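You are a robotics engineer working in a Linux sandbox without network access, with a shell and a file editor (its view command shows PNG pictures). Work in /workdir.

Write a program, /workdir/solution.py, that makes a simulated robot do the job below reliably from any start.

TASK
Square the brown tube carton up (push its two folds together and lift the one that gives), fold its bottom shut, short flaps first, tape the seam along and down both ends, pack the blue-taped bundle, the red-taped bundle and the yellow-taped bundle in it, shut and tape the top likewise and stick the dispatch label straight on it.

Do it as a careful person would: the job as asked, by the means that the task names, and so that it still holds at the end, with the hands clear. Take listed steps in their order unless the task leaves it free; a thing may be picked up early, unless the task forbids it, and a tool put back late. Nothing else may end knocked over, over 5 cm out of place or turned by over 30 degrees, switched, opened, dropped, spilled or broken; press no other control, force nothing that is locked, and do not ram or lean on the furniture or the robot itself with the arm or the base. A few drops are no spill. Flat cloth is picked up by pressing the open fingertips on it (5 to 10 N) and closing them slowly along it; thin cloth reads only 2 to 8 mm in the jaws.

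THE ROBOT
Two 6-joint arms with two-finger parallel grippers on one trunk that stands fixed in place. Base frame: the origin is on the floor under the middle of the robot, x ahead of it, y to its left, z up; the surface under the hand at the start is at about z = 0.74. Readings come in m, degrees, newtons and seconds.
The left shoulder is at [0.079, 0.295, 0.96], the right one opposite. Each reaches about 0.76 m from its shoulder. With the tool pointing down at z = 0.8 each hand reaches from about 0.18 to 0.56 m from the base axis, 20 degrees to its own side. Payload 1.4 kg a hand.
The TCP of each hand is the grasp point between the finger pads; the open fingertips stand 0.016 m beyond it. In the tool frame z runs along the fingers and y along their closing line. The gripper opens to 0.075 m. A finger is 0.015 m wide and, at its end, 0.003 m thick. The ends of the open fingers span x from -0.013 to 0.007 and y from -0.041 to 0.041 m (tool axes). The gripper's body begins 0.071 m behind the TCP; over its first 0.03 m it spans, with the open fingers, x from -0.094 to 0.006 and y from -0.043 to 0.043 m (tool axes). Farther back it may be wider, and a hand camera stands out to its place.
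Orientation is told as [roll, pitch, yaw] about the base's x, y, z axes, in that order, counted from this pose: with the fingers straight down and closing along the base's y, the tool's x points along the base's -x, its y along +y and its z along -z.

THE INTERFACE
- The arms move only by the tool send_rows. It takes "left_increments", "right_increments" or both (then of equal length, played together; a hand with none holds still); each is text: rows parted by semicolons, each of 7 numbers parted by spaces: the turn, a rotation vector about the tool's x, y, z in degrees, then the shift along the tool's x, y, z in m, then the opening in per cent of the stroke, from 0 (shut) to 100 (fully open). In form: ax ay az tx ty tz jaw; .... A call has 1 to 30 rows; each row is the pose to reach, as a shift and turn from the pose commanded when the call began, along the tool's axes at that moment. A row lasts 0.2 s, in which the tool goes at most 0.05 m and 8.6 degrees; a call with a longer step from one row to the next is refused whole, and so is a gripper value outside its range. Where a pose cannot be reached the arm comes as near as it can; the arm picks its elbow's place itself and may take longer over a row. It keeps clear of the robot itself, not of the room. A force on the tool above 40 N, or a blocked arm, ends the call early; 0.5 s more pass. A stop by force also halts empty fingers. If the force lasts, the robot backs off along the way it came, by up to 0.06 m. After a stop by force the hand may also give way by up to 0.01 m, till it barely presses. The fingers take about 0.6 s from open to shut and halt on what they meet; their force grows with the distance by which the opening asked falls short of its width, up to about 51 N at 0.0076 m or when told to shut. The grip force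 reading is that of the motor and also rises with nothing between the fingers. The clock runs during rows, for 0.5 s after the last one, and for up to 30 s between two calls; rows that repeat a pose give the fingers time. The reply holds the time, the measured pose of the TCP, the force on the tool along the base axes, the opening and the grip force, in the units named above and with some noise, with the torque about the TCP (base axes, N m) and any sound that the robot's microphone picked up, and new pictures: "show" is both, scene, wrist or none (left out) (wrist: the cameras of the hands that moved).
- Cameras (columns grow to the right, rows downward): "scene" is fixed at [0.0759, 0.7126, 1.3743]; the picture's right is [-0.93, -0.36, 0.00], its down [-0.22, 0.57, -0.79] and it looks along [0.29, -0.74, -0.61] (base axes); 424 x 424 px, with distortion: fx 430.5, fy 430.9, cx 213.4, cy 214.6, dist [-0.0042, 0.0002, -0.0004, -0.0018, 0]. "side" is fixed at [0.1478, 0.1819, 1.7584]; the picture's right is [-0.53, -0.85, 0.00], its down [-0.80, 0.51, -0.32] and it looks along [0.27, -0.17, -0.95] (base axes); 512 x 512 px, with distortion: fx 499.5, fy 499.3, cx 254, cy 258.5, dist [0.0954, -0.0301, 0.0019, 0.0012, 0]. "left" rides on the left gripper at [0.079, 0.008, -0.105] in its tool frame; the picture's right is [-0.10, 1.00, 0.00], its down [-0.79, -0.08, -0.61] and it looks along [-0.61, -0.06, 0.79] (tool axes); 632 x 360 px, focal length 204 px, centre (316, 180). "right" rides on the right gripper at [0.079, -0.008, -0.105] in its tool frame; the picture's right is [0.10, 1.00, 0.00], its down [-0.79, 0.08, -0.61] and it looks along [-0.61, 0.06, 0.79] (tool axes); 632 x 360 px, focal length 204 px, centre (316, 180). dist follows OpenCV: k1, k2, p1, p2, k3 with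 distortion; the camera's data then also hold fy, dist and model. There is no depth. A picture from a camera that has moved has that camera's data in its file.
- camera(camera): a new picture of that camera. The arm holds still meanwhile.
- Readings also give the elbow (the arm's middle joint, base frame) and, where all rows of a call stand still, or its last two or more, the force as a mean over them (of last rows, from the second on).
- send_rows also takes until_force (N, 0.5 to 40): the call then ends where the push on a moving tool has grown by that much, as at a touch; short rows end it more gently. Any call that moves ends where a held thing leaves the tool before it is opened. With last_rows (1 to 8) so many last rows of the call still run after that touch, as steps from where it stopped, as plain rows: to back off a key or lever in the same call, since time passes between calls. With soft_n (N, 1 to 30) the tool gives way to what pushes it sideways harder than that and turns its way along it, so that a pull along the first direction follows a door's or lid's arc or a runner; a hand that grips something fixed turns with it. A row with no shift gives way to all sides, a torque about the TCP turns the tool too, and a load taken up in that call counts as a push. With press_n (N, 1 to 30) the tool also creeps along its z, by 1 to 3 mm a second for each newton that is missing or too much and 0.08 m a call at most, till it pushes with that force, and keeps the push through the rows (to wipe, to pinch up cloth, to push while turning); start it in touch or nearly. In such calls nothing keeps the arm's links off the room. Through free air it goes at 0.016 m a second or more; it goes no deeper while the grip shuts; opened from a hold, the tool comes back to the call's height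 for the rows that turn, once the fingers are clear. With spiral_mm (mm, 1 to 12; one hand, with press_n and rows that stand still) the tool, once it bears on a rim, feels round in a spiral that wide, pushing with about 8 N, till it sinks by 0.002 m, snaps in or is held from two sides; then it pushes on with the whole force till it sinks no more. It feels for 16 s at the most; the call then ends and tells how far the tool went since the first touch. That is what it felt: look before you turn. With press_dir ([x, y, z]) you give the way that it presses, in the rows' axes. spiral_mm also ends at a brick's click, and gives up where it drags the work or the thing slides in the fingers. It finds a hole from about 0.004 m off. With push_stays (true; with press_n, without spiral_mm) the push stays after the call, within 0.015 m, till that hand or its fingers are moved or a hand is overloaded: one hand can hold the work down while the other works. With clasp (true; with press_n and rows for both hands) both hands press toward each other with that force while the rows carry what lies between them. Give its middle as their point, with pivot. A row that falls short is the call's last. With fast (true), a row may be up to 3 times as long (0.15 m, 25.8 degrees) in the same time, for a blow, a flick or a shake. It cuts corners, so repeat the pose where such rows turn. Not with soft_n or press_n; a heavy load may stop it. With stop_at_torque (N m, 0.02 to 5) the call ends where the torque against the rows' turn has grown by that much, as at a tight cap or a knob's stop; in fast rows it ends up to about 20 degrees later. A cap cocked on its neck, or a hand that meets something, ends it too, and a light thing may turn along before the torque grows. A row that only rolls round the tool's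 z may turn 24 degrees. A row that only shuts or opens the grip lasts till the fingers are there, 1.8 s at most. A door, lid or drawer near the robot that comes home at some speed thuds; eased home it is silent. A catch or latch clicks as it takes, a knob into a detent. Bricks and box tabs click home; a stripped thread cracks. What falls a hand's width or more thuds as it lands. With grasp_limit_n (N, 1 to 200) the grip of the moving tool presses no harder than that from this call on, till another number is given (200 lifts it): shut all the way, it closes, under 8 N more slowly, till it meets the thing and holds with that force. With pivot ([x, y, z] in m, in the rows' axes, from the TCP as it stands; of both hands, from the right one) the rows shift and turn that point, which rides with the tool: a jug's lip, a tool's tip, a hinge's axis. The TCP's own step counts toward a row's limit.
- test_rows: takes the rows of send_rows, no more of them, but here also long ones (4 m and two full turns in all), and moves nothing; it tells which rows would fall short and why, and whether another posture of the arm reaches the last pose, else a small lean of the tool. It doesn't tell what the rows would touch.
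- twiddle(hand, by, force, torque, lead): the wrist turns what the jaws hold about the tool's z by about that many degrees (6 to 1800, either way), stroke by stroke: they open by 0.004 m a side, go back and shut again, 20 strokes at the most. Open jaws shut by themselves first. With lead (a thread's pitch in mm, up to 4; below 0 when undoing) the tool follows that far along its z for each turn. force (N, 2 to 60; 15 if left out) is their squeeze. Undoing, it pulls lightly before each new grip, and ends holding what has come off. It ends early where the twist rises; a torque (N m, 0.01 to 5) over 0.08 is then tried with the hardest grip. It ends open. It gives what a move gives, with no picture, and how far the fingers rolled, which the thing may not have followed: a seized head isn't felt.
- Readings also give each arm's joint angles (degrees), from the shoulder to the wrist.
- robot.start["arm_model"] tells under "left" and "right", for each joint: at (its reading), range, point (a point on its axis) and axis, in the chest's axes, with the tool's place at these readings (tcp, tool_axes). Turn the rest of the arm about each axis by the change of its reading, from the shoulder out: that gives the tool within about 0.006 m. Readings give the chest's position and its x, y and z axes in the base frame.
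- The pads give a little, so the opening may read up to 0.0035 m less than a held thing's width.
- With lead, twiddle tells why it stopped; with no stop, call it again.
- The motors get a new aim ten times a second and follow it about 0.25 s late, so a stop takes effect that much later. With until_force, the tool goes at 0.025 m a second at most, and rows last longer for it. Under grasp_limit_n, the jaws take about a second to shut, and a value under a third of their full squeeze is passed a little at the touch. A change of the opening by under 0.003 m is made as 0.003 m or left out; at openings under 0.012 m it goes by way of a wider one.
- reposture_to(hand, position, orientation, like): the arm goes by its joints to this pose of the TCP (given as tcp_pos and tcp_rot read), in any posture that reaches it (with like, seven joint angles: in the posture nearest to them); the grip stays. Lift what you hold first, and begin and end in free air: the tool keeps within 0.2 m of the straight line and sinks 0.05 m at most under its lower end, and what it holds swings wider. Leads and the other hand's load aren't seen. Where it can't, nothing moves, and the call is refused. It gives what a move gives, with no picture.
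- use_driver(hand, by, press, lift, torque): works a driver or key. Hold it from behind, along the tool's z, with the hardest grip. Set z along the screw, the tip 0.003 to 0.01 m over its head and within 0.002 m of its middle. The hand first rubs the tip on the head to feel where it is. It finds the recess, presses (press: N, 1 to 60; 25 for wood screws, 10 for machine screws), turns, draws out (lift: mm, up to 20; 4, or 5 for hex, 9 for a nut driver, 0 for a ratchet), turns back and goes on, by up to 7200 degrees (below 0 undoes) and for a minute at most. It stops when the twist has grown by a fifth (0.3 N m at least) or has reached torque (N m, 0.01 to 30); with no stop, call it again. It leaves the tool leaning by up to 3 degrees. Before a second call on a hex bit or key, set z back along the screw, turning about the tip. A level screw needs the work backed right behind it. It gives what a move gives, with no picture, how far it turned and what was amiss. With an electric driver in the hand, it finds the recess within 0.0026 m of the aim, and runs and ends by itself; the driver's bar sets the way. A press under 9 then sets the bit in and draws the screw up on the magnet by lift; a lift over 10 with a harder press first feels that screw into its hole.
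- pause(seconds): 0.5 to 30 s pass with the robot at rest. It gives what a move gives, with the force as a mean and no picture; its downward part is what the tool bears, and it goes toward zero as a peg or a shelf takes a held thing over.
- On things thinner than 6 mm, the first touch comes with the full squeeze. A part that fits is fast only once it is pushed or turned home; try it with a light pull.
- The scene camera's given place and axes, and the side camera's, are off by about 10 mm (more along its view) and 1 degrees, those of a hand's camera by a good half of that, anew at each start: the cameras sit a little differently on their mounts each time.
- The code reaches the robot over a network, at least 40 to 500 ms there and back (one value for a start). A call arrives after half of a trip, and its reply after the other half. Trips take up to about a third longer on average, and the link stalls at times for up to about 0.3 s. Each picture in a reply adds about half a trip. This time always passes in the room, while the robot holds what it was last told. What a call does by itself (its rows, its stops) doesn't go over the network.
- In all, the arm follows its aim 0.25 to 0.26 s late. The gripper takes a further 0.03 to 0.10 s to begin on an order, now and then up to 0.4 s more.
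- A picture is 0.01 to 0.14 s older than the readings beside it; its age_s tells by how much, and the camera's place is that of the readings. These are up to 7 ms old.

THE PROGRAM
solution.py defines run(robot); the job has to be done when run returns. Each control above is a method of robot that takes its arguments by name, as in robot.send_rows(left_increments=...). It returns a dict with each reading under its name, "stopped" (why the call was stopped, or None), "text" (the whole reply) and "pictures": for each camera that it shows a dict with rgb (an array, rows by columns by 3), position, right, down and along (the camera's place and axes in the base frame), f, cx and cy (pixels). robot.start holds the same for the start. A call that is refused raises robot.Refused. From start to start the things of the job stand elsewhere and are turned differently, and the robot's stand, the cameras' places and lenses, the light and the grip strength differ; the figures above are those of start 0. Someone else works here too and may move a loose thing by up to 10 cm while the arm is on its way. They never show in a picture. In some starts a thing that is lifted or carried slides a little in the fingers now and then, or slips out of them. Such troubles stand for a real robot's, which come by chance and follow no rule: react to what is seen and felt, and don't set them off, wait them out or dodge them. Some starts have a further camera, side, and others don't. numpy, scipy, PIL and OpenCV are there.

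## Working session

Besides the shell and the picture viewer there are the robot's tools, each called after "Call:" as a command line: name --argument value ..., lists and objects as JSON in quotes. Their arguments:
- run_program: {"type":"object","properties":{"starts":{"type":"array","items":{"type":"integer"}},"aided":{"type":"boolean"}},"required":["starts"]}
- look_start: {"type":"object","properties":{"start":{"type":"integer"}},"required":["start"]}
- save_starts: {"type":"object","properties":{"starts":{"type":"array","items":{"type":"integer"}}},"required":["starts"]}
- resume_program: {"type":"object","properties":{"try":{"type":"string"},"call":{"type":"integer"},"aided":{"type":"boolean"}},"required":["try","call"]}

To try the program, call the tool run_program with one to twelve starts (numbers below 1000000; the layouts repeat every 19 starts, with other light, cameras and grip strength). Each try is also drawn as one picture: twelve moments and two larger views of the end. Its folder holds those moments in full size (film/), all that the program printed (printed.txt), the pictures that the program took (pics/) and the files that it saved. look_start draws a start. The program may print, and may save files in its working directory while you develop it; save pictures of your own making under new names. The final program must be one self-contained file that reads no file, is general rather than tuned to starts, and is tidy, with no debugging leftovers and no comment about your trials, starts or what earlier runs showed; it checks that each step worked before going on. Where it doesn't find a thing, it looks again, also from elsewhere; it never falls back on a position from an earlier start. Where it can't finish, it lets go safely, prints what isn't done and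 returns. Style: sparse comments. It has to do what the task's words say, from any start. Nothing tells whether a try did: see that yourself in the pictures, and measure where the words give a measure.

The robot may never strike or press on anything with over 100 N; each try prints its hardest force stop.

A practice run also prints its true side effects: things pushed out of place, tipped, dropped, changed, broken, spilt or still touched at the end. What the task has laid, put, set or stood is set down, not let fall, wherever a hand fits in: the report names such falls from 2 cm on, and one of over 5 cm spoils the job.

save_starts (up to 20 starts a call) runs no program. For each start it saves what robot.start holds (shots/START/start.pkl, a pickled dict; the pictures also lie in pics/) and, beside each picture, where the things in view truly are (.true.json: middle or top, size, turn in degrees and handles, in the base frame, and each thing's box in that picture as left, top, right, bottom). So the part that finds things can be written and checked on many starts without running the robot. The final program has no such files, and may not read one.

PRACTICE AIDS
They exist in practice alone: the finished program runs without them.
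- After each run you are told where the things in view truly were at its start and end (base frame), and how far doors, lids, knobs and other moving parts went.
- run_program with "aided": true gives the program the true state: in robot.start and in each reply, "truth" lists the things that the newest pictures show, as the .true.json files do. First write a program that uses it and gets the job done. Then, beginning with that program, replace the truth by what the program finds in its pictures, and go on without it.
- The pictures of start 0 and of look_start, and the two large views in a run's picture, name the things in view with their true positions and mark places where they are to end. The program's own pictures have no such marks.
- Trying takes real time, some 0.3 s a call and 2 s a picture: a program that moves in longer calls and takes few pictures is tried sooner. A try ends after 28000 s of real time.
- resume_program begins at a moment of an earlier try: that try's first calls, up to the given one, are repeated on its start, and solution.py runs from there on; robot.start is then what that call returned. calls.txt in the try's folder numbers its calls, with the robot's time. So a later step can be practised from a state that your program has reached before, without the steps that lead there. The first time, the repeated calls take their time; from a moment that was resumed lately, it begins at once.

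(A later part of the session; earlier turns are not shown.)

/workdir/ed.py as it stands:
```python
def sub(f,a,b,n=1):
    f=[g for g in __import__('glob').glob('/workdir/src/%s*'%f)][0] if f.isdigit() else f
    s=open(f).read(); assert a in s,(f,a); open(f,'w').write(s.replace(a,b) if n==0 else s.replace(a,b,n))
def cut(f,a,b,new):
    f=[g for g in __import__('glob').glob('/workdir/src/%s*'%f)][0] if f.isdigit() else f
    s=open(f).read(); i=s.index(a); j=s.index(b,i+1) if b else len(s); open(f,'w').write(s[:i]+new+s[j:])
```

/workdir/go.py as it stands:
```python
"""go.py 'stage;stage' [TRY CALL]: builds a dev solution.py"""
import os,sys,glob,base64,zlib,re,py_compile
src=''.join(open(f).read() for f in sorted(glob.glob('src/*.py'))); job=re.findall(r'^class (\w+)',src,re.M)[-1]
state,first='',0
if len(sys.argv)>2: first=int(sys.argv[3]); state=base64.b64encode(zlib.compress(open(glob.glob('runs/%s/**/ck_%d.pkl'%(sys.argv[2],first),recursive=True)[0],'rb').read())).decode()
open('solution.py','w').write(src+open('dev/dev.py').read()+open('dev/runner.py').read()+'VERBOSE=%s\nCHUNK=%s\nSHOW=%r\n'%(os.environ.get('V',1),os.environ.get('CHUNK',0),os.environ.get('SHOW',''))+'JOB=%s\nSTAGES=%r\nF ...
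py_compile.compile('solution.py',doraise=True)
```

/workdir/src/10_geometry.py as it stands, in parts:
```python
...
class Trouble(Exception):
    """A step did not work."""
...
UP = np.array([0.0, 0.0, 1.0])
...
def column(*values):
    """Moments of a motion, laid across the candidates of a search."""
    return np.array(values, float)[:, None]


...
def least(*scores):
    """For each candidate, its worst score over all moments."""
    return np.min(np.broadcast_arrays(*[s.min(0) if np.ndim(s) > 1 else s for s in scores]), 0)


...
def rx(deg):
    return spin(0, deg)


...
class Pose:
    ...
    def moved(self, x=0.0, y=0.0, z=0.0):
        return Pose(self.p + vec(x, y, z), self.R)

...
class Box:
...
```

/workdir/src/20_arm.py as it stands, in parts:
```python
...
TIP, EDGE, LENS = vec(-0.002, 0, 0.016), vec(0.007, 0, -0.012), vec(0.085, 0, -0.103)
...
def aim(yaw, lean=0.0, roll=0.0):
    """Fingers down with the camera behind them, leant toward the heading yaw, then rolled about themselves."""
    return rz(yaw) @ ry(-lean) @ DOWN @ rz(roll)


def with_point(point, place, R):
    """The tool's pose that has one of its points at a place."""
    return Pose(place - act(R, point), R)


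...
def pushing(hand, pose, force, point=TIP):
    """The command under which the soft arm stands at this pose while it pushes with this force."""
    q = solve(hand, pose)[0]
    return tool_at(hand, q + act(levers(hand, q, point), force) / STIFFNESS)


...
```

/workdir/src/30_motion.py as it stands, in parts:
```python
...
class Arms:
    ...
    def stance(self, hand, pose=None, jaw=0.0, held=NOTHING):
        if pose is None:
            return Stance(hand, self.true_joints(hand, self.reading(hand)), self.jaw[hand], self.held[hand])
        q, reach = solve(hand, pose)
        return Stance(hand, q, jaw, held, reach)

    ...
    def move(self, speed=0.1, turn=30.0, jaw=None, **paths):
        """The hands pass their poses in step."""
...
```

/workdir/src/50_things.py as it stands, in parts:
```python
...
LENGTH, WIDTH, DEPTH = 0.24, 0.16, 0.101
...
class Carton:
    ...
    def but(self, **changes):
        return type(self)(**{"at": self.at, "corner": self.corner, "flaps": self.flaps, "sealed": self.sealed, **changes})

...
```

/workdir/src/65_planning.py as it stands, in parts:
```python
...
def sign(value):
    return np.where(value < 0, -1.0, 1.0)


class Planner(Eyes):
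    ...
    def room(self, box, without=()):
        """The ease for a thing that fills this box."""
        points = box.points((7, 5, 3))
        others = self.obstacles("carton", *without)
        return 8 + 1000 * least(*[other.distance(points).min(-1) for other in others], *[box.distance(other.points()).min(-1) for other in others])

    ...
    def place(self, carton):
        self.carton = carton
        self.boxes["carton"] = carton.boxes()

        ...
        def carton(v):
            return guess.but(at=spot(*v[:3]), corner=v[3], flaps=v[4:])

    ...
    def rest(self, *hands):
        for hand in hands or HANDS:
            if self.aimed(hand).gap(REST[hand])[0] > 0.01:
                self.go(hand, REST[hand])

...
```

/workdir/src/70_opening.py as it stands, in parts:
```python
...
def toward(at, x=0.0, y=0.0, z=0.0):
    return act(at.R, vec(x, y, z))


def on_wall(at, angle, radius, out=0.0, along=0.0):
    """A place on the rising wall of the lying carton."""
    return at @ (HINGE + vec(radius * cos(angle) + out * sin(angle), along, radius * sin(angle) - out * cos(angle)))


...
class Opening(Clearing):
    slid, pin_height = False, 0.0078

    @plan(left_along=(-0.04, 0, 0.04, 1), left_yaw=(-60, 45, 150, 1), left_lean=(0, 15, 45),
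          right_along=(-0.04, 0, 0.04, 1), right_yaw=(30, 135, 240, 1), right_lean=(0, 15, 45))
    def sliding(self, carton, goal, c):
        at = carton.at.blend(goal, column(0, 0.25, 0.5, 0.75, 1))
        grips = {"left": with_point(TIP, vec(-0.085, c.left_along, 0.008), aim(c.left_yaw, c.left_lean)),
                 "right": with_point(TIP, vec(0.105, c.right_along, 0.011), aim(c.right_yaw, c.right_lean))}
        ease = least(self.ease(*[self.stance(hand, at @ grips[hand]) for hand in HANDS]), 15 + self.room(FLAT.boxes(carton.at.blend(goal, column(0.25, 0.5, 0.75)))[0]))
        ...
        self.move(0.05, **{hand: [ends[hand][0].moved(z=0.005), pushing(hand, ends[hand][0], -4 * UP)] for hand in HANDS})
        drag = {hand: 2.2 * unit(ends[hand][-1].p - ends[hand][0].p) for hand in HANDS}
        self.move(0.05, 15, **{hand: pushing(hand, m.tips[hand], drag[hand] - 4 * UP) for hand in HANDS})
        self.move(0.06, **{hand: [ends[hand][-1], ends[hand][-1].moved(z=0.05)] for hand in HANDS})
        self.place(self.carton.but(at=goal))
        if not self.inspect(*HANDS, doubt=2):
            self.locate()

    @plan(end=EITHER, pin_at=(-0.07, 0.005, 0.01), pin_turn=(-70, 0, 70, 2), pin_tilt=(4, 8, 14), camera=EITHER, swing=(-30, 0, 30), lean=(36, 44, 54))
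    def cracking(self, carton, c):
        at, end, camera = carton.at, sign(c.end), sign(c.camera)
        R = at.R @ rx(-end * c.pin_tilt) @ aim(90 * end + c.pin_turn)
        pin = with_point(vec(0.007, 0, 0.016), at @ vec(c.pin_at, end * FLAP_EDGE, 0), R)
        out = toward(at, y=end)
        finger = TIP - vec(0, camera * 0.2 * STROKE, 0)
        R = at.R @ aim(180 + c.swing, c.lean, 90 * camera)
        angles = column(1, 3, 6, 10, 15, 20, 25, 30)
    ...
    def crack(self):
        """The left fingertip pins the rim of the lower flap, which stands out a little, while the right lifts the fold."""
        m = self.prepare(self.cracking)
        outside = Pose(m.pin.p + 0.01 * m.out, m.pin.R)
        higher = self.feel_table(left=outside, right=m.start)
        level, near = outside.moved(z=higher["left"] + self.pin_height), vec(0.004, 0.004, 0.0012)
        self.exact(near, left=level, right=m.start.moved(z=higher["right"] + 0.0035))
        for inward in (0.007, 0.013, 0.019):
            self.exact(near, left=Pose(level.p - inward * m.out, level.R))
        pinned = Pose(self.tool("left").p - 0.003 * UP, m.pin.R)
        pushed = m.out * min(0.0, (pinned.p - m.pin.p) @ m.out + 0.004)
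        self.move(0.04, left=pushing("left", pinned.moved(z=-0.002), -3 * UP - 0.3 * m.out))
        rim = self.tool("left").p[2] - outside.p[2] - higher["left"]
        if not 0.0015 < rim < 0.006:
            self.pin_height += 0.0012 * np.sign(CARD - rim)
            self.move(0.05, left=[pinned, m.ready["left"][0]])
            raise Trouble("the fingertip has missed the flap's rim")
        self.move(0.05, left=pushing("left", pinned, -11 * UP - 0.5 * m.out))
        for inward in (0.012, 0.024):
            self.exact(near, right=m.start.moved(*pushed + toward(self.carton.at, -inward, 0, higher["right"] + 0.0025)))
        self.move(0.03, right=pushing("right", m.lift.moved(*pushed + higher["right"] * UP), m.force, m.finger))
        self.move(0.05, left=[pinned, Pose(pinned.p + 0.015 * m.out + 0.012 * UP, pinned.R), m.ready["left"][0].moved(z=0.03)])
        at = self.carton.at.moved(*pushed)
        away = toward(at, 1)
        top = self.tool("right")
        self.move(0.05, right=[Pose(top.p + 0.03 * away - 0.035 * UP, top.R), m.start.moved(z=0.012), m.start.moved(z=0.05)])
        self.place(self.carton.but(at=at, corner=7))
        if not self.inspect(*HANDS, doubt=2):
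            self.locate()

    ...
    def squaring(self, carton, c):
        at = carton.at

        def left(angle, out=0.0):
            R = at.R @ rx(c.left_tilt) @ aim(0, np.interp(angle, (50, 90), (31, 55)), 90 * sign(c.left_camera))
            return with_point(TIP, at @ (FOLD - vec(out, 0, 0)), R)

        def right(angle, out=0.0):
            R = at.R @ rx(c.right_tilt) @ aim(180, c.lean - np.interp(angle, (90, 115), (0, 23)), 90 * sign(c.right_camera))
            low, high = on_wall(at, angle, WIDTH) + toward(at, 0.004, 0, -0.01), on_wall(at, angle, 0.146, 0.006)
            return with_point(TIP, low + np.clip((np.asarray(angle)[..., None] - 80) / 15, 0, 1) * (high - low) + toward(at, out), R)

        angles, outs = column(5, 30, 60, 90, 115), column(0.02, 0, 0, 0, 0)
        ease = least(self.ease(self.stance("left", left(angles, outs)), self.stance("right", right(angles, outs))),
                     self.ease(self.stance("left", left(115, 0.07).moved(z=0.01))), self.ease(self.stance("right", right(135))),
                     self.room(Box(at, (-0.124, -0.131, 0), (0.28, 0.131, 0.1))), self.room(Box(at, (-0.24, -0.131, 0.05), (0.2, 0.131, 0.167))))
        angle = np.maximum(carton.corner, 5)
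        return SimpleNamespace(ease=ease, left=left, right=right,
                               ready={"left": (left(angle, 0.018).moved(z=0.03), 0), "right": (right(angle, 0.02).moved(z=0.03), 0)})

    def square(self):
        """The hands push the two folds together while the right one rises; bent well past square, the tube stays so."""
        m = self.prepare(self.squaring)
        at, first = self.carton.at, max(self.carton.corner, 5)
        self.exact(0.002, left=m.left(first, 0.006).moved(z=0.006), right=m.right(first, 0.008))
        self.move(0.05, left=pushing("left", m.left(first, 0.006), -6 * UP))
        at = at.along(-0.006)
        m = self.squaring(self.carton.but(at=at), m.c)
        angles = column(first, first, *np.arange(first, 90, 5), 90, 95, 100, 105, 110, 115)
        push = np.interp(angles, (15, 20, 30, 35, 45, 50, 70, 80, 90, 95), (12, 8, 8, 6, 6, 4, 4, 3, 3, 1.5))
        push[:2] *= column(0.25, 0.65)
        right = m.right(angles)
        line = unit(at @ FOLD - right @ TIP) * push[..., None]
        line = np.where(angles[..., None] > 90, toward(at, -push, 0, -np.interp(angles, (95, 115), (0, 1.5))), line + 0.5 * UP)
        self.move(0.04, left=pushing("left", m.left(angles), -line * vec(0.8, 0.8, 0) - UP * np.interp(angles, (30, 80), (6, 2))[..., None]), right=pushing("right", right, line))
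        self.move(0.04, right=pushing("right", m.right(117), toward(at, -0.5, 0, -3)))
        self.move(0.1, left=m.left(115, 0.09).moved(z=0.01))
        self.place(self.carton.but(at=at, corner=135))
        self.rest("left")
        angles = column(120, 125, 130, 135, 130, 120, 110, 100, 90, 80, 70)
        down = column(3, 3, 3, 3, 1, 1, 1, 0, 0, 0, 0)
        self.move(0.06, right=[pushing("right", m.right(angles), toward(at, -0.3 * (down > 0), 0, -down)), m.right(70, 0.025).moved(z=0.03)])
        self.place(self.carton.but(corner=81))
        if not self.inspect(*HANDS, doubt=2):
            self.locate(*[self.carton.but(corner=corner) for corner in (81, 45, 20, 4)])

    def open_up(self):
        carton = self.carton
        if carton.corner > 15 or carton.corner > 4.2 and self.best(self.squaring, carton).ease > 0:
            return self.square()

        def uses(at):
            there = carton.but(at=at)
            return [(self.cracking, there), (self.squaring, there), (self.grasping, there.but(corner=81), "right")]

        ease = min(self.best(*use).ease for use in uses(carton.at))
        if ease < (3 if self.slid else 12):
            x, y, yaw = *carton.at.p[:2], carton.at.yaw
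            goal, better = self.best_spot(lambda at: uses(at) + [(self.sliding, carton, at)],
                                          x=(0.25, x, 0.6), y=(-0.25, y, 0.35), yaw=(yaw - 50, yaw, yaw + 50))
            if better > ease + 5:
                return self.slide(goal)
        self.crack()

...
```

```bash
cd /workdir && ./lg "" | tail -62
```

```text
 254     L[357 55 746.2] f[ 0.5 -0.1 -0.6] w0.0 
 255     L[362 57 743.6] f[0.  0.1 0.1] w0.0 car(482 -4 742 -101)
 256     L[363 55 746.2] f[ 0.4 -0.3 -0.1] w0.0 
 257     L[360 56 739.5] f[ 1.  -0.1 -4.1] w0.0 
 258     L[360 57 738.3] f[  0.2   0.2 -10. ] w0.0 
 259     R[339 -261 755.1] f[ 0.2  1.2 -1.1] w30.0 
 260     R[342 -249 755.4] f[ 0.1  0.5 -0.4] w30.0 
 261     R[346 -218 828.7] f[-0.9 -0.4  2.4] w30.4 lw32
 262     L[343 60 805.0] f[-0.6 -0.3  1.2] w0.0 car(487 4 754 -102) lw18
 263     R[334 -273 801.3] f[-0.1 -0.6  0.5] w30.0 car(486 5 742 -102) lw6
 267   inspect True L(0.490 -0.000 -103.2) c5 f[ 5 -4  1  3] share [0.94] n 611 true(0.486 0.005 0.742 -102.0)
 267 OPEN_UP   t=409
 267   plan squaring 17 [left_tilt=19.9 left_camera=-0.629 right_tilt=17.6 right_camera=1 lean=18.7] 0.4s
 267 SQUARE   t=409
 267   plan squaring 17 [left_tilt=19.9 left_camera=-0.629 right_tilt=17.6 right_camera=1 lean=18.7] 0.4s
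 269     R[335 -273 801.6] f[-0.1 -0.8  0.7] w0.0 
 274   inspect True L(0.487 0.002 -102.5) c6 f[ 4 -2  1  3] share [0.89] n 455 true(0.486 0.005 0.742 -102.0)
 275     L[514 128 748.4] f[ 0.4 -0.8 -1.7] w0.0 R[423 -282 748.8] f[ 0.6  0.6 -2.2] w0.0 
 276     L[511 132 738.2] f[ 0.6 -1.3 -6.7] w0.0 
 278     L[511 131 739.5] f[ 0.6 -1.8 -2.3] w0.0 R[469 -57 875.2] f[ 0.7  1.6 -0.9] w0.0 car(486 13 744 -103) lw116
 279     R[469 -59 869.7] f[ 0.6  1.8 -1.8] w0.0 
 280     L[533 216 751.5] f[0.1 0.2 0.1] w0.0 car(499 60 742 -104) lw99
 283     R[444 -192 912.0] f[-1.  -0.5  2.5] w0.0 car(525 132 742 -109)
 287   inspect False L(0.488 0.008 -102.5) c81 f[ 4 -2  1  3] share [0.19] n 132 true(0.525 0.132 0.742 -109.0)
 293   locate None L(0.528 0.129 -109.0) c54 f[ 1 -1  0  0] share [0.18, 0.14, 0.24, 0.97, 0.97, 0.97, 0.97, 0.97] n 705 true(0.525 0.132 0.742 -109.0)
 293 OPEN_UP   t=457
 293 SQUARE   t=457
 293   plan squaring -85 [left_tilt=25 left_camera=1 right_tilt=16.9 right_camera=-1 lean=21.4] 0.4s
 293  TROUBLE in stand_by: there is no room for the arms
 293 WITHDRAW   t=457
 301   locate None L(0.528 0.129 -108.7) c55 f[ 0 -2  1 -1] share [0.96] n 683 true(0.525 0.132 0.742 -109.0)
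 301 OPEN_UP   t=468
 301 SQUARE   t=468
 301   plan squaring -86 [left_tilt=25 left_camera=0.243 right_tilt=17 right_camera=-1 lean=21.3] 0.4s
 301  TROUBLE in stand_by: there is no room for the arms
 301 WITHDRAW   t=468
 309   locate None L(0.528 0.129 -108.7) c55 f[ 0 -2  1 -2] share [0.95] n 684 true(0.525 0.132 0.742 -109.0)
 309 OPEN_UP   t=474
 309 SQUARE   t=474
 309   plan squaring -87 [left_tilt=25 left_camera=0.775 right_tilt=16.8 right_camera=-0.753 lean=21.1] 0.4s
 309  TROUBLE in stand_by: there is no room for the arms
 309 WITHDRAW   t=474
 317   locate None L(0.528 0.129 -108.7) c55 f[ 0 -2  0 -2] share [0.95] n 679 true(0.525 0.132 0.742 -109.0)
 317 OPEN_UP   t=480
 317 SQUARE   t=480
 317   plan squaring -87 [left_tilt=25 left_camera=0.581 right_tilt=16.9 right_camera=-0.474 lean=21.3] 0.5s
 317  TROUBLE in stand_by: there is no room for the arms
 317 WITHDRAW   t=480
 325   locate None L(0.529 0.129 -108.7) c55 f[-1 -3  0 -2] share [0.97] n 694 true(0.525 0.132 0.742 -109.0)
 325 OPEN_UP   t=485
 325 SQUARE   t=485
 325   plan squaring -87 [left_tilt=25 left_camera=1 right_tilt=16.7 right_camera=-0.361 lean=21.3] 0.4s
 325  TROUBLE in stand_by: there is no room for the arms
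 325 WITHDRAW   t=485
 333   locate None L(0.528 0.129 -108.6) c54 f[ 0 -3  0 -2] share [0.92] n 651 true(0.525 0.132 0.742 -109.0)
 333 OPEN_UP   t=491
 333 SQUARE   t=491
 333   plan squaring -87 [left_tilt=25 left_camera=1 right_tilt=16.6 right_camera=-0.392 lean=21.1] 0.4s
 333  TROUBLE in stand_by: there is no room for the arms
 333 WITHDRAW   t=491
 341   locate None L(0.528 0.130 -108.8) c55 f[-1 -2  1 -1] share [0.96] n 684 true(0.525 0.132 0.742 -109.0)
 341 END t=497 cpu=21
```

```bash
cd /workdir && sed -n '/^def run/,$p' runs/036_start5/solution.py; cut -c1-170 runs/036_start5/printed.txt | head -50; sed -n '/^def run/,$p' runs/037_start5/solution.py | head -30
```

```text
def run(robot):
    robot = Spy(robot); A = Arms(robot); restore(A)
    C = Pose((0.472,-0.082,0.742), rz(-92)); u = C.R[:,0]
    RL = tool_axes((0,-1,-0.68),(-1,0,0)); Apt = C@vec(-0.123,0,0.002)
    def at(a, f, down=0, out=0):
        c, s = math.cos(math.radians(a)), math.sin(math.radians(a))
        RR = tool_axes((0.15,np.interp(a,(90,115),(0.27,-0.15)),-1),(-1,0,0))
        p = C@vec(0.12,0,0.001) + (u*c+UP*s)*0.146 + (u*s-UP*c)*(0.006+out)
        chk('right', at_tip(p,RR))
        return pushing('right', at_tip(p, RR), -f*u-UP*down)
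    A.move(left=pushing('left', at_tip(Apt,RL), 1.5*u), speed=0.04); st(A,'lean'); tr(A, ('left',))
    A.move(right=[at(a,1.5,d) for a,d in ((95,0),(100,0.3),(105,0.7),(110,1),(115,1.5))], speed=0.04); st(A,'115'); tr(A, ('left',))
    A.move(right=at(117,0.5,3), speed=0.04); st(A,'down'); tr(A, ('left',))
    l = A.read('left'); A.move(left=[l.moved(0,0.1,0.005), l.moved(0,0.22,0.12)], speed=0.1); st(A,'alone',['right']); tr(A, ('left',))
    for top in (135,150,165):
        A.move(right=[at(a,0.3,3) for a in np.arange(120,top+1,5)], speed=0.06); st(A,str(top),['right']); T = tr(A, ('left',))
        c = T['brown tube carton']; C = Pose(c['centre'], rz(c['yaw']))
        A.move(right=[at(a,0.3,1) for a in np.arange(top,109,-5)]+[at(a,0) for a in np.arange(105,59,-10)], speed=0.06); T = tr(A, ('left',), 'rest')
        c = T['brown tube carton']; C = Pose(c['centre'], rz(c['yaw']))
        A.move(right=[at(a,0.7,1) for a in np.arange(70,120,5)], speed=0.05); tr(A, ('left',), 'again')
[lean] t=98  
   l (0.475 0.056 0.754|-55 -0 0) e[2 6 -1] push[0.4 -2.5 0.4] w0.0
   r (0.464 -0.205 0.908|16 0 0) e[-2 -9 0] push[0.0 1.3 0.5] w0.0
   T  ([0.473, -0.08, 0.744], -92.0, 0) None kb=-1 kt=0 kw=89 fb=0 ft=1 lb=1 lt=0 lw=91 rb=1 rt=0 rw=91
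[115] t=101  
   l (0.475 0.056 0.754|-55 -0 0) e[2 6 -1] push[0.3 -2.3 0.5] w0.0
   r (0.464 -0.140 0.893|-8 -8 1) e[-1 -6 4] push[-0.1 0.9 -0.0] w0.0
   T  ([0.473, -0.08, 0.744], -92.0, 1) None kb=-1 kt=0 kw=64 fb=0 ft=1 lb=1 lt=0 lw=116 rb=1 rt=0 rw=116
[down] t=102  
   l (0.475 0.056 0.754|-55 -0 0) e[2 6 -1] push[0.4 -2.5 0.4] w0.0
   r (0.464 -0.141 0.889|-9 -8 1) e[0 -5 6] push[0.1 0.6 -1.6] w0.0
   T  ([0.473, -0.08, 0.744], -92.0, 1) None kb=-1 kt=0 kw=64 fb=0 ft=0 lb=1 lt=0 lw=116 rb=1 rt=0 rw=116
[alone] t=106  
   r (0.464 -0.141 0.888|-9 -8 1) e[0 -5 6] push[0.1 0.7 -1.8] w0.0
   T  ([0.471, -0.061, 0.742], -91.0, 0) None kb=-1 kt=0 kw=72 fb=0 ft=0 lb=1 lt=0 lw=108 rb=1 rt=0 rw=108
[135] t=108  
   r (0.463 -0.103 0.861|-9 -7 2) e[-1 -4 5] push[0.0 0.4 0.0] w0.0
   T  ([0.472, -0.025, 0.742], -92.0, 0) None kb=-1 kt=0 kw=66 fb=0 ft=0 lb=1 lt=0 lw=114 rb=1 rt=0 rw=114
   T rest ([0.481, 0.083, 0.742], -95.0, 0) None kb=-1 kt=0 kw=123 fb=0 ft=0 lb=1 lt=0 lw=57 rb=1 rt=0 rw=57
UNREACHABLE right (0.4673 -0.0049 0.9011 | 1.0 -8.5 -0.2) [34. 69. 14. 89. -4. 34.] -4.3
UNREACHABLE right (0.4677 0.0087 0.8977 | -3.8 -8.5 0.6) [37. 70. 14. 91. -8. 36.] -13.4
UNREACHABLE right (0.4682 0.0220 0.8932 | -8.6 -8.3 1.3) [ 39.  72.  14.  93. -12.  38.] -22.7
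   T again ([0.484, 0.116, 0.742], -95.0, 0) [0.44, 0.12, 0.823] kb=-1 kt=0 kw=86 fb=0 lb=1 lt=0 lw=94 rb=1 rt=0 rw=94
UNREACHABLE right (0.4686 0.0335 0.8878 | -8.6 -8.3 1.3) [ 40.  72.  14.  93. -12.  39.] -25.6
UNREACHABLE right (0.4690 0.0445 0.8814 | -8.6 -8.3 1.3) [ 41.  73.  14.  92. -12.  40.] -28.3
UNREACHABLE right (0.4693 0.0550 0.8741 | -8.6 -8.3 1.3) [ 42.  74.  14.  91. -12.  41.] -30.8
UNREACHABLE right (0.4697 0.0647 0.8658 | -8.6 -8.3 1.3) [ 42.  75.  14.  91. -12.  42.] -33.1
UNREACHABLE right (0.4700 0.0737 0.8568 | -8.6 -8.3 1.3) [ 43.  76.  14.  90. -12.  42.] -35.1
UNREACHABLE right (0.4703 0.0818 0.8470 | -8.6 -8.3 1.3) [ 43.  77.  14.  89. -12.  43.] -36.9
UNREACHABLE right (0.4705 0.0891 0.8366 | -8.6 -8.3 1.3) [ 44.  78.  14.  88. -12.  43.] -38.4
[150] t=126  
   r (0.455 0.056 0.881|-1 -19 -1) e[38 15 70] push[-4.0 -1.2 -9.0] w0.0
   T  ([0.467, 0.068, 0.748], -98.0, 3) None kb=-1 kt=-0 kw=45 fb=0 ft=1 lb=1 lt=0 lw=135 rb=1 rt=0 rw=135
UNREACHABLE right (0.4503 0.0748 0.8426 | -8.6 -8.3 1.3) [ 44.  77.  14.  89. -12.  44.] -27.1
UNREACHABLE right (0.4500 0.0676 0.8530 | -8.6 -8.3 1.3) [ 44.  76.  14.  90. -12.  43.] -25.7
UNREACHABLE right (0.4497 0.0594 0.8628 | -8.6 -8.3 1.3) [ 43.  75.  14.  91. -12.  43.] -24.0
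UNREACHABLE right (0.4494 0.0504 0.8718 | -8.6 -8.3 1.3) [ 43.  74.  14.  92. -12.  42.] -22.1
UNREACHABLE right (0.4491 0.0407 0.8801 | -8.6 -8.3 1.3) [ 42.  73.  14.  93. -12.  41.] -19.9
UNREACHABLE right (0.4487 0.0303 0.8874 | -8.6 -8.3 1.3) [ 41.  72.  14.  94. -12.  40.] -17.5
UNREACHABLE right (0.4483 0.0192 0.8938 | -8.6 -8.3 1.3) [ 40.  71.  14.  94. -12.  39.] -14.9
UNREACHABLE right (0.4479 0.0077 0.8992 | -8.6 -8.3 1.3) [ 39.  70.  14.  95. -12.  39.] -12.0
UNREACHABLE right (0.4475 -0.0055 0.9037 | -3.8 -8.5 0.6) [37. 69. 14. 93. -8. 36.] -4.9
   T rest ([0.438, 0.017, 0.742], -101.0, 1) None kb=-1 kt=-0 kw=89 fb=0 ft=1 lb=1 lt=0 lw=91 rb=1 rt=0 rw=91
   T again ([0.417, 0.0, 0.742], -104.0, 0) None kb=-1 kt=-0 kw=58 fb=0 ft=1 lb=1 lt=0 lw=122 rb=1 rt=0 rw=122
UNREACHABLE right (0.4156 0.0409 0.8019 | -8.6 -8.3 1.3) [ 44.  72.  30.  77. -12.  44.] 0.6
[165] t=143  
   r (0.417 -0.004 0.876|-16 -10 4) e[4 -45 84] push[2.0 5.7 -23.3] w0.0
   T  ([0.408, -0.011, 0.742], -104.0, 0) None kb=-1 kt=-0 kw=45 fb=0 ft=1 lb=1 lt=0 lw=135 rb=1 rt=0 rw=135
   T rest ([0.372, -0.046, 0.742], -111.0, 0) None kb=-1 kt=-0 kw=87 fb=0 ft=1 lb=1 lt=0 lw=93 rb=1 rt=0 rw=93
   T again ([0.368, -0.04, 0.742], -113.0, 0) None kb=-1 kt=-0 kw=66 fb=0 ft=1 lb=1 lt=0 lw=114 rb=1 rt=0 rw=114
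def run(robot):
    robot = Spy(robot); A = Arms(robot); restore(A)
    r = A.read('right'); A.move(right=r.moved(0,-0.08,0.04), speed=0.1)
    T = tr(A, ('left','scene')); c = T['brown tube carton']; C = Pose(c['centre'], rz(c['yaw']))
    ax = -C.R[:,0]; centre = C@vec(0,0,0.082)
    moves, g = clasp_plan(centre, ax, 0.1236, 90, 0.05, vec(0.40,centre[1],0.8705))
    s = dict(left=1,right=-1)
    A.swing(**{h: g[h].moved(ax*s[h]*0.05+UP*0.05) for h in HANDS}); A.grip(left=65,right=65)
    A.move(speed=0.1, **{h: g[h].moved(ax*s[h]*0.015) for h in HANDS}); st(A,'near'); tr(A,('left',))
    def both(M, f, up=0): return {h: pushing(h, M@g[h], -ax*s[h]*f+UP*up) for h in HANDS}
    A.move(speed=0.04, **both(moves[0],6)); st(A,'clasp'); tr(A,('left',))
    for part in (moves[1:4], moves[4:7], moves[7:]):
        P = [both(M,6,0.5) for M in part]
        A.move(speed=0.06, spin=20, **{h:[p[h] for p in P] for h in HANDS}); st(A,'turn'); tr(A,('left','scene'))
    A.move(speed=0.04, **{h: (moves[-1]@g[h]).moved(ax*s[h]*0.03) for h in HANDS}); st(A,'free'); tr(A,('left','scene'))
```

```bash
cd /workdir && cat > /tmp/e.py <<'EOF'
from ed import *
sub('70','slid, pin_height = False, 0.0078','slid, pin_height = False, 0.0055')
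cut('70','        if not 0.0015 < rim','        self.move(0.05, left=pushing("left", pinned, -11','''        self.pin_height += -0.0015 if rim > 0.005 else 0.0008
        if rim > 0.005:
            self.move(0.05, left=[pinned, m.ready["left"][0]])
            raise Trouble("the fingertip has missed the flap's rim")
''')
sub('70','pin_tilt=(4, 8, 14)','pin_tilt=(5, 8, 10)')
cut('70','        def right(angle, out=0.0):','        angle = np.maximum(carton.corner','''        R = at.R @ rx(c.right_tilt) @ aim(180, c.lean, 90 * sign(c.right_camera))

        def right(angle, out=0.0):
            low, high = on_wall(at, angle, WIDTH) + toward(at, 0.004, 0, -0.01), on_wall(at, angle, 0.146, 0.006)
            return with_point(TIP, low + np.clip((np.asarray(angle)[..., None] - 80) / 15, 0, 1) * (high - low) + toward(at, out), R)

        def top(angle, inward=0.025):
            return with_point(TIP, on_wall(at, angle, WIDTH) + toward(at, -inward, 0, 0.003), R)

        angles, outs = column(5, 30, 60, 90, 115), column(0.02, 0, 0, 0, 0)
        ease = least(self.ease(self.stance("left", left(angles, outs)), self.stance("right", right(angles, outs))),
                     self.ease(self.stance("left", left(115, 0.07).moved(z=0.01))), self.ease(self.stance("right", top(135))),
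                     self.room(Box(at, (-0.124, -0.131, 0), (0.28, 0.131, 0.1))), self.room(Box(at, (-0.24, -0.131, 0.05), (0.2, 0.131, 0.167))))
''')
sub('70','left=left, right=right,','left=left, right=right, top=top,')
cut('70','        self.move(0.04, right=pushing("right", m.right(117)','        self.place(self.carton.but(corner=81))','''        self.move(0.04, right=[pushing("right", m.top(114, -0.004), toward(at, -1.5)), pushing("right", m.top(114, 0.006), toward(at, -1, 0, -1)),
                               pushing("right", m.top(114), toward(at, -0.5, 0, -4))])
        self.move(0.1, left=m.left(115, 0.09).moved(z=0.01))
        self.place(self.carton.but(at=at, corner=135))
        self.rest("left")
        down = column(4, 4, 4, 4, 5, 5, 2.5, 2, 1.5, 0)
        angles = column(120, 125, 130, 135, 135, 135, 125, 115, 105, 95)
        self.move(0.05, right=[pushing("right", m.top(angles), toward(at, 0, 0, -down)), m.top(95).moved(z=0.05)])
''')
sub('70','''            return self.square()

        def uses''','''            return self.square()

        def uses''')
EOF
python3 /tmp/e.py; CHUNK=8 SHOW=scene python3 go.py 'square' 096_start5 267
```

```text
(no output)
```

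Call:
resume_program --try "096_start5" --call 267 --aided true

```text
start 5: the program ran to its end; ended at 466 s after 37 calls; force stops 0; side effects: none; picture: runs/097_start5/film.png
truly, at the start (base frame, m): brown tube carton middle [0.46, -0.09, 0.742], turned -90.0 degrees; blue-taped bundle middle [0.435, 0.068, 0.758], turned 86.0 degrees; brown tube carton inside top [0.415, -0.09, 0.823], turned -90.0 degrees; red-taped bundle middle [0.426, 0.141, 0.758], turned -94.0 degrees; yellow-taped bundle middle [0.574, 0.281, 0.758], turned -51.0 degrees; dispatch label middle [0.685, -0.3, 0.815], turned -90.0 degrees; brown tube carton front bottom flap middle [0.369, -0.09, 0.742], turned to 0.0 degrees (shut 90.0, open 0.0); brown tube carton left bottom flap middle [0.373, -0.05, 0.748], turned to 0.0 degrees (shut 90.0, open 0.0); brown tube carton back bottom flap middle [0.369, -0.25, 0.751], turned to 0.0 degrees (shut 90.0, open 0.0); brown tube carton left wall middle [0.46, -0.05, 0.748], turned to 2.0 degrees (shut 90.0, open 0.0); brown tube carton back wall middle [0.46, -0.25, 0.751], turned to 178.0 degrees (shut 90.0, open 0.0); brown tube carton front top flap middle [0.551, -0.09, 0.742], turned to 0.0 degrees (shut 90.0, open 0.0); brown tube carton left top flap middle [0.547, -0.05, 0.748], turned to 0.0 degrees (shut 90.0, open 0.0); brown tube carton back top flap middle [0.551, -0.25, 0.751], turned to 0.0 degrees (shut 90.0, open 0.0); leaflet middle [0.0, 0.799, 0.873], turned 0.0 degrees
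truly, at the end (base frame, m): brown tube carton middle [0.51, 0.129, 0.742], turned -104.0 degrees; blue-taped bundle middle [0.296, 0.533, 0.758], turned 47.0 degrees; red-taped bundle middle [0.363, 0.569, 0.758], turned 46.0 degrees; yellow-taped bundle middle [0.398, 0.655, 0.758], turned 46.0 degrees; dispatch label middle [0.685, -0.3, 0.815], turned -90.0 degrees; brown tube carton back bottom flap middle [0.403, 0.08, 0.888], turned to -0.6 degrees (shut 90.0, open 0.0); brown tube carton back wall middle [0.492, 0.058, 0.887], turned to 117.6 degrees (shut 90.0, open 0.0); brown tube carton right bottom flap middle [0.386, -0.003, 0.814], turned to 1.1 degrees (shut 90.0, open 0.0); brown tube carton right wall middle [0.471, -0.025, 0.814], turned to 62.4 degrees (shut 90.0, open 0.0); brown tube carton back top flap middle [0.58, 0.035, 0.887], turned to 0.0 degrees (shut 90.0, open 0.0); brown tube carton left bottom flap middle [0.445, 0.232, 0.815], turned to 0.5 degrees (shut 90.0, open 0.0); brown tube carton right top flap middle [0.556, -0.046, 0.814], turned to -0.0 degrees (shut 90.0, open 0.0); brown tube carton left wall middle [0.53, 0.211, 0.815], turned to 62.4 degrees (shut 90.0, open 0.0); brown tube carton front bottom flap middle [0.421, 0.151, 0.742], turned to 0.1 degrees (shut 90.0, open 0.0); brown tube carton left top flap middle [0.615, 0.19, 0.816], turned to -0.0 degrees (shut 90.0, open 0.0); brown tube carton front top flap middle [0.598, 0.107, 0.742], turned to 0.4 degrees (shut 90.0, open 0.0)
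truly, parts that move: brown tube carton front bottom flap turns from 90 (shut) to 0 (open) degrees: 0 at the start, -1.1 to 0.1 on the way, 0.1 at the end; brown tube carton left bottom flap turns from 90 (shut) to 0 (open) degrees: 0 at the start, 0 to 1.4 on the way, 0.5 at the end; brown tube carton back bottom flap turns from 90 (shut) to 0 (open) degrees: 0 at the start, -0.6 to 0 on the way, -0.6 at the end; brown tube carton left wall turns from 90 (shut) to 0 (open) degrees: 2 at the start, 2 to 125.6 on the way, 62.4 at the end; brown tube carton back wall turns from 90 (shut) to 0 (open) degrees: 178 at the start, 54.4 to 178 on the way, 117.6 at the end; brown tube carton front top flap turns from 90 (shut) to 0 (open) degrees: 0 at the start, 0 to 0.4 on the way, 0.4 at the end; brown tube carton left top flap turns from 90 (shut) to 0 (open) degrees: 0 at the start, 0 to 0 on the way, -0 at the end; brown tube carton back top flap turns from 90 (shut) to 0 (open) degrees: 0 at the start, 0 to 0 on the way, 0 at the end
```

```bash
cd /workdir && ./lg "" "plan " | head -70
```

```text
 267 == square
 267 SQUARE   t=410
 271     R[335 -273 801.9] f[-0.2 -0.7  0.7] w0.0 gun(493 -498 769 5) b(296 533 758 47) car(486 5 742 -102) bb-1 bt0 fb-0 ft0 lb1 lt-0 lw6 lab(685 -300 815 -90) fee(711 -300 777 -90) r(363 569 758 46)
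 276   inspect True L(0.488 0.002 -102.7) c6 f[ 4 -2  1  4] share [0.89] n 447 true(0.486 0.005 0.742 -102.0)
 277     L[516 127 748.2] f[ 0.3 -0.7 -1.2] w0.0 R[423 -281 749.5] f[ 0.2  0.3 -1.4] w0.0 rb1
 278     L[512 132 738.2] f[ 0.7 -1.  -6.2] w0.0 
 279     L[510 128 739.1] f[-1.4 -7.6 -6. ] w0.0 R[427 -261 751.5] f[ 2.   7.6 -0.6] w0.0 car(488 13 742 -102)
 280     L[510 128 738.8] f[-1.1 -7.2 -5.9] w0.0 R[430 -254 787.7] f[ 1.7  7.2 -0.3] w0.0 lw20
 281     L[511 129 739.2] f[-0.4 -4.4 -4.5] w0.0 R[434 -232 833.2] f[ 1.   4.5 -0. ] w0.0 lw38
 282     L[511 130 738.9] f[-0.4 -3.  -3.3] w0.0 R[443 -192 871.6] f[ 0.9  3.4 -2.1] w0.0 lw59
 283     L[511 130 739.3] f[ 0.3 -3.  -2.2] w0.0 R[454 -139 889.4] f[ 0.3  1.5 -0.6] w0.0 lw81
 284     L[511 131 739.2] f[ 0.8 -1.9 -2.1] w0.0 R[463 -96 887.7] f[0.1 1.  0.3] w0.0 lw98
 285     L[512 131 739.2] f[ 0.6 -1.8 -2.1] w0.0 R[471 -58 873.7] f[ 0.5  1.7 -1.3] w0.0 lw116 rt-0
 286     R[471 -41 877.8] f[ 1.2  3.2 -3.2] w0.0 car(478 5 748 -106) lw126
 287     L[537 216 753.7] f[ 0.2 -0.4 -0.7] w0.0 car(486 34 742 -105) lw115
 290     R[486 15 842.0] f[-0.1  0.2 -0.7] w0.0 car(505 109 742 -105) lw110
 291     R[483 -8 869.3] f[0.2 0.1 0.7] w0.0 car(509 129 742 -104) lw86
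 292     R[472 -72 905.4] f[-0.1 -0.3  0.9] w0.0 lw63
 293     R[471 -72 953.7] f[-0.6 -0.7  1.7] w0.0 
 297   inspect False L(0.489 0.008 -102.7) c81 f[ 4 -2  1  4] share [0.23] n 165 true(0.510 0.129 0.742 -104.0)
 304   locate None L(0.513 0.126 -104.3) c63 f[ 0 -2 -2 -2] share [0.11, 0.14, 0.24, 0.95, 0.95, 0.95, 0.95, 0.95] n 699 true(0.510 0.129 0.742 -104.0)
 304 END t=465 cpu=9
```

```bash
cd /workdir && cat > /tmp/e.py <<'EOF'
from ed import *
sub('70','np.interp(angle, (50, 90), (31, 55))','np.interp(angle, (50, 100), (31, 58))')
sub('70','90, 95, 100, 105, 110, 115)','90, 95, 100, 105, 110, 115, 118)')
cut('70','        self.move(0.04, right=[pushing("right", m.top(114, -0.004)','        self.move(0.1, left=m.left(115','''        self.move(0.04, right=[pushing("right", m.top(118, -0.006).moved(z=0.012), toward(at, -1)), m.top(118, 0.01).moved(z=0.012),
                               pushing("right", m.top(116, 0.03), -4 * UP)])
''')
sub('70','def top(angle, inward=0.025)','def top(angle, inward=0.03)')
sub('70','toward(at, -inward, 0, 0.003), R)','toward(at, -inward, 0, 0.005), R)')
EOF
python3 /tmp/e.py; CHUNK=4 SHOW=scene python3 go.py 'square' 096_start5 267
```

```text
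(no output)
```

Call:
resume_program --try "096_start5" --call 267 --aided true

```text
start 5: the program ran to its end; ended at 485 s after 57 calls; force stops 0; side effects: none; picture: runs/098_start5/film.png
truly, at the start (base frame, m): brown tube carton middle [0.46, -0.09, 0.742], turned -90.0 degrees; blue-taped bundle middle [0.435, 0.068, 0.758], turned 86.0 degrees; brown tube carton inside top [0.415, -0.09, 0.823], turned -90.0 degrees; red-taped bundle middle [0.426, 0.141, 0.758], turned -94.0 degrees; yellow-taped bundle middle [0.574, 0.281, 0.758], turned -51.0 degrees; dispatch label middle [0.685, -0.3, 0.815], turned -90.0 degrees; brown tube carton front bottom flap middle [0.369, -0.09, 0.742], turned to 0.0 degrees (shut 90.0, open 0.0); brown tube carton left bottom flap middle [0.373, -0.05, 0.748], turned to 0.0 degrees (shut 90.0, open 0.0); brown tube carton back bottom flap middle [0.369, -0.25, 0.751], turned to 0.0 degrees (shut 90.0, open 0.0); brown tube carton left wall middle [0.46, -0.05, 0.748], turned to 2.0 degrees (shut 90.0, open 0.0); brown tube carton back wall middle [0.46, -0.25, 0.751], turned to 178.0 degrees (shut 90.0, open 0.0); brown tube carton front top flap middle [0.551, -0.09, 0.742], turned to 0.0 degrees (shut 90.0, open 0.0); brown tube carton left top flap middle [0.547, -0.05, 0.748], turned to 0.0 degrees (shut 90.0, open 0.0); brown tube carton back top flap middle [0.551, -0.25, 0.751], turned to 0.0 degrees (shut 90.0, open 0.0); leaflet middle [0.0, 0.799, 0.873], turned 0.0 degrees
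truly, at the end (base frame, m): brown tube carton middle [0.486, 0.031, 0.742], turned -106.0 degrees; blue-taped bundle middle [0.296, 0.533, 0.758], turned 47.0 degrees; red-taped bundle middle [0.363, 0.569, 0.758], turned 46.0 degrees; yellow-taped bundle middle [0.398, 0.655, 0.758], turned 46.0 degrees; dispatch label middle [0.685, -0.3, 0.815], turned -90.0 degrees; brown tube carton back bottom flap middle [0.399, 0.06, 0.906], turned to -0.6 degrees (shut 90.0, open 0.0); brown tube carton back wall middle [0.487, 0.034, 0.905], turned to 88.9 degrees (shut 90.0, open 0.0); brown tube carton right bottom flap middle [0.368, -0.059, 0.824], turned to 1.1 degrees (shut 90.0, open 0.0); brown tube carton right wall middle [0.452, -0.084, 0.824], turned to 91.1 degrees (shut 90.0, open 0.0); brown tube carton back top flap middle [0.574, 0.009, 0.905], turned to 0.0 degrees (shut 90.0, open 0.0); brown tube carton left bottom flap middle [0.436, 0.174, 0.824], turned to 0.5 degrees (shut 90.0, open 0.0); brown tube carton right top flap middle [0.536, -0.109, 0.824], turned to -0.0 degrees (shut 90.0, open 0.0); brown tube carton left wall middle [0.52, 0.15, 0.824], turned to 91.1 degrees (shut 90.0, open 0.0); brown tube carton front bottom flap middle [0.398, 0.057, 0.742], turned to 0.4 degrees (shut 90.0, open 0.0); brown tube carton left top flap middle [0.604, 0.125, 0.824], turned to -0.0 degrees (shut 90.0, open 0.0); brown tube carton front top flap middle [0.573, 0.006, 0.742], turned to 0.4 degrees (shut 90.0, open 0.0)
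truly, parts that move: brown tube carton front bottom flap turns from 90 (shut) to 0 (open) degrees: 0 at the start, -0.5 to 0.4 on the way, 0.4 at the end; brown tube carton left bottom flap turns from 90 (shut) to 0 (open) degrees: 0 at the start, 0 to 1 on the way, 0.5 at the end; brown tube carton back bottom flap turns from 90 (shut) to 0 (open) degrees: 0 at the start, -0.6 to 0 on the way, -0.6 at the end; brown tube carton left wall turns from 90 (shut) to 0 (open) degrees: 2 at the start, 2 to 135 on the way, 91.1 at the end; brown tube carton back wall turns from 90 (shut) to 0 (open) degrees: 178 at the start, 45 to 178 on the way, 88.9 at the end; brown tube carton front top flap turns from 90 (shut) to 0 (open) degrees: 0 at the start, 0 to 0.4 on the way, 0.4 at the end; brown tube carton left top flap turns from 90 (shut) to 0 (open) degrees: 0 at the start, 0 to 0 on the way, -0 at the end; brown tube carton back top flap turns from 90 (shut) to 0 (open) degrees: 0 at the start, 0 to 0 on the way, 0 at the end
```

```bash
cd /workdir && ./lg "" "plan " | tail -24
```

```text
 288     L[511 130 739.3] f[-0.2 -2.7 -3. ] w0.0 R[440 -210 858.3] f[0.5 2.8 0.1] w0.0 lw51
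 289     L[512 130 739.4] f[-0.4 -3.  -3. ] w0.0 R[445 -186 875.0] f[ 0.8  3.1 -2.5] w0.0 lw62
 290     L[512 130 739.3] f[-0.3 -3.  -2.3] w0.0 R[451 -158 885.2] f[ 0.3  2.1 -1.2] w0.0 lw74
 291     L[512 131 739.6] f[-0.5 -2.  -1. ] w0.0 R[457 -134 890.4] f[ 0.3  1.7 -1.3] w0.0 lw83
 292     L[512 131 739.6] f[ 0.1 -2.6 -1.7] w0.0 R[460 -110 888.2] f[ 0.5  1.5 -0.8] w0.0 lw92
 293     L[512 131 739.4] f[ 0.  -1.6 -1.6] w0.0 R[465 -90 886.5] f[ 0.5  1.4 -0.8] w0.0 lw101
 294     L[512 131 739.6] f[-0.  -1.5 -1.5] w0.0 R[469 -65 879.3] f[ 0.4  1.1 -0.8] w0.0 lw112
 295     L[512 131 739.6] f[ 0.1 -1.6 -1.6] w0.0 R[472 -52 872.5] f[ 0.3  1.5 -0.9] w0.0 lw118
 296     R[475 -43 891.7] f[0.2 1.  0.3] w0.0 car(484 13 744 -105)
 297     R[474 -37 893.6] f[ 0.7  2.  -0.5] w0.0 car(481 14 745 -106)
 298     R[474 -29 878.4] f[ 0.6  1.7 -1.5] w0.0 car(474 0 750 -107) lw131
 299     L[530 198 748.9] f[-0.3  0.5  0.3] w0.0 car(475 2 742 -107) lw128
 300     L[534 216 751.9] f[-1.4  1.6  1.8] w0.0 
 304     R[482 -2 865.7] f[-0.4  0.   0.1] w0.0 car(478 12 742 -107) lw135
 305     R[490 19 865.1] f[ 0.8  2.2 -6.3] w0.0 car(485 32 742 -106)
 306     R[490 17 866.0] f[-0.   0.8 -3.7] w0.0 
 307     R[485 -3 873.7] f[ 0.  -0.4  0.4] w0.0 lw128
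 308     R[478 -36 892.9] f[0.2 0.2 0.2] w0.0 lw114
 309     R[472 -68 907.3] f[0.2 0.  0.4] w0.0 lw101
 310     R[472 -68 946.7] f[-0.3 -0.2  0.8] w0.0 lw91
 311     R[472 -68 956.5] f[-0.  -0.1 -0. ] w0.0 
 315   inspect False L(0.488 0.030 -106.7) c92 f[ 0 -3  1 -2] share [0.81] n 586 true(0.486 0.031 0.742 -106.0)
 324   locate None L(0.488 0.029 -106.9) c92 f[-1 -2  0 -2] share [0.95, 0.39, 0.4, 0.4] n 320 true(0.486 0.031 0.742 -106.0)
 324 END t=484 cpu=2
```

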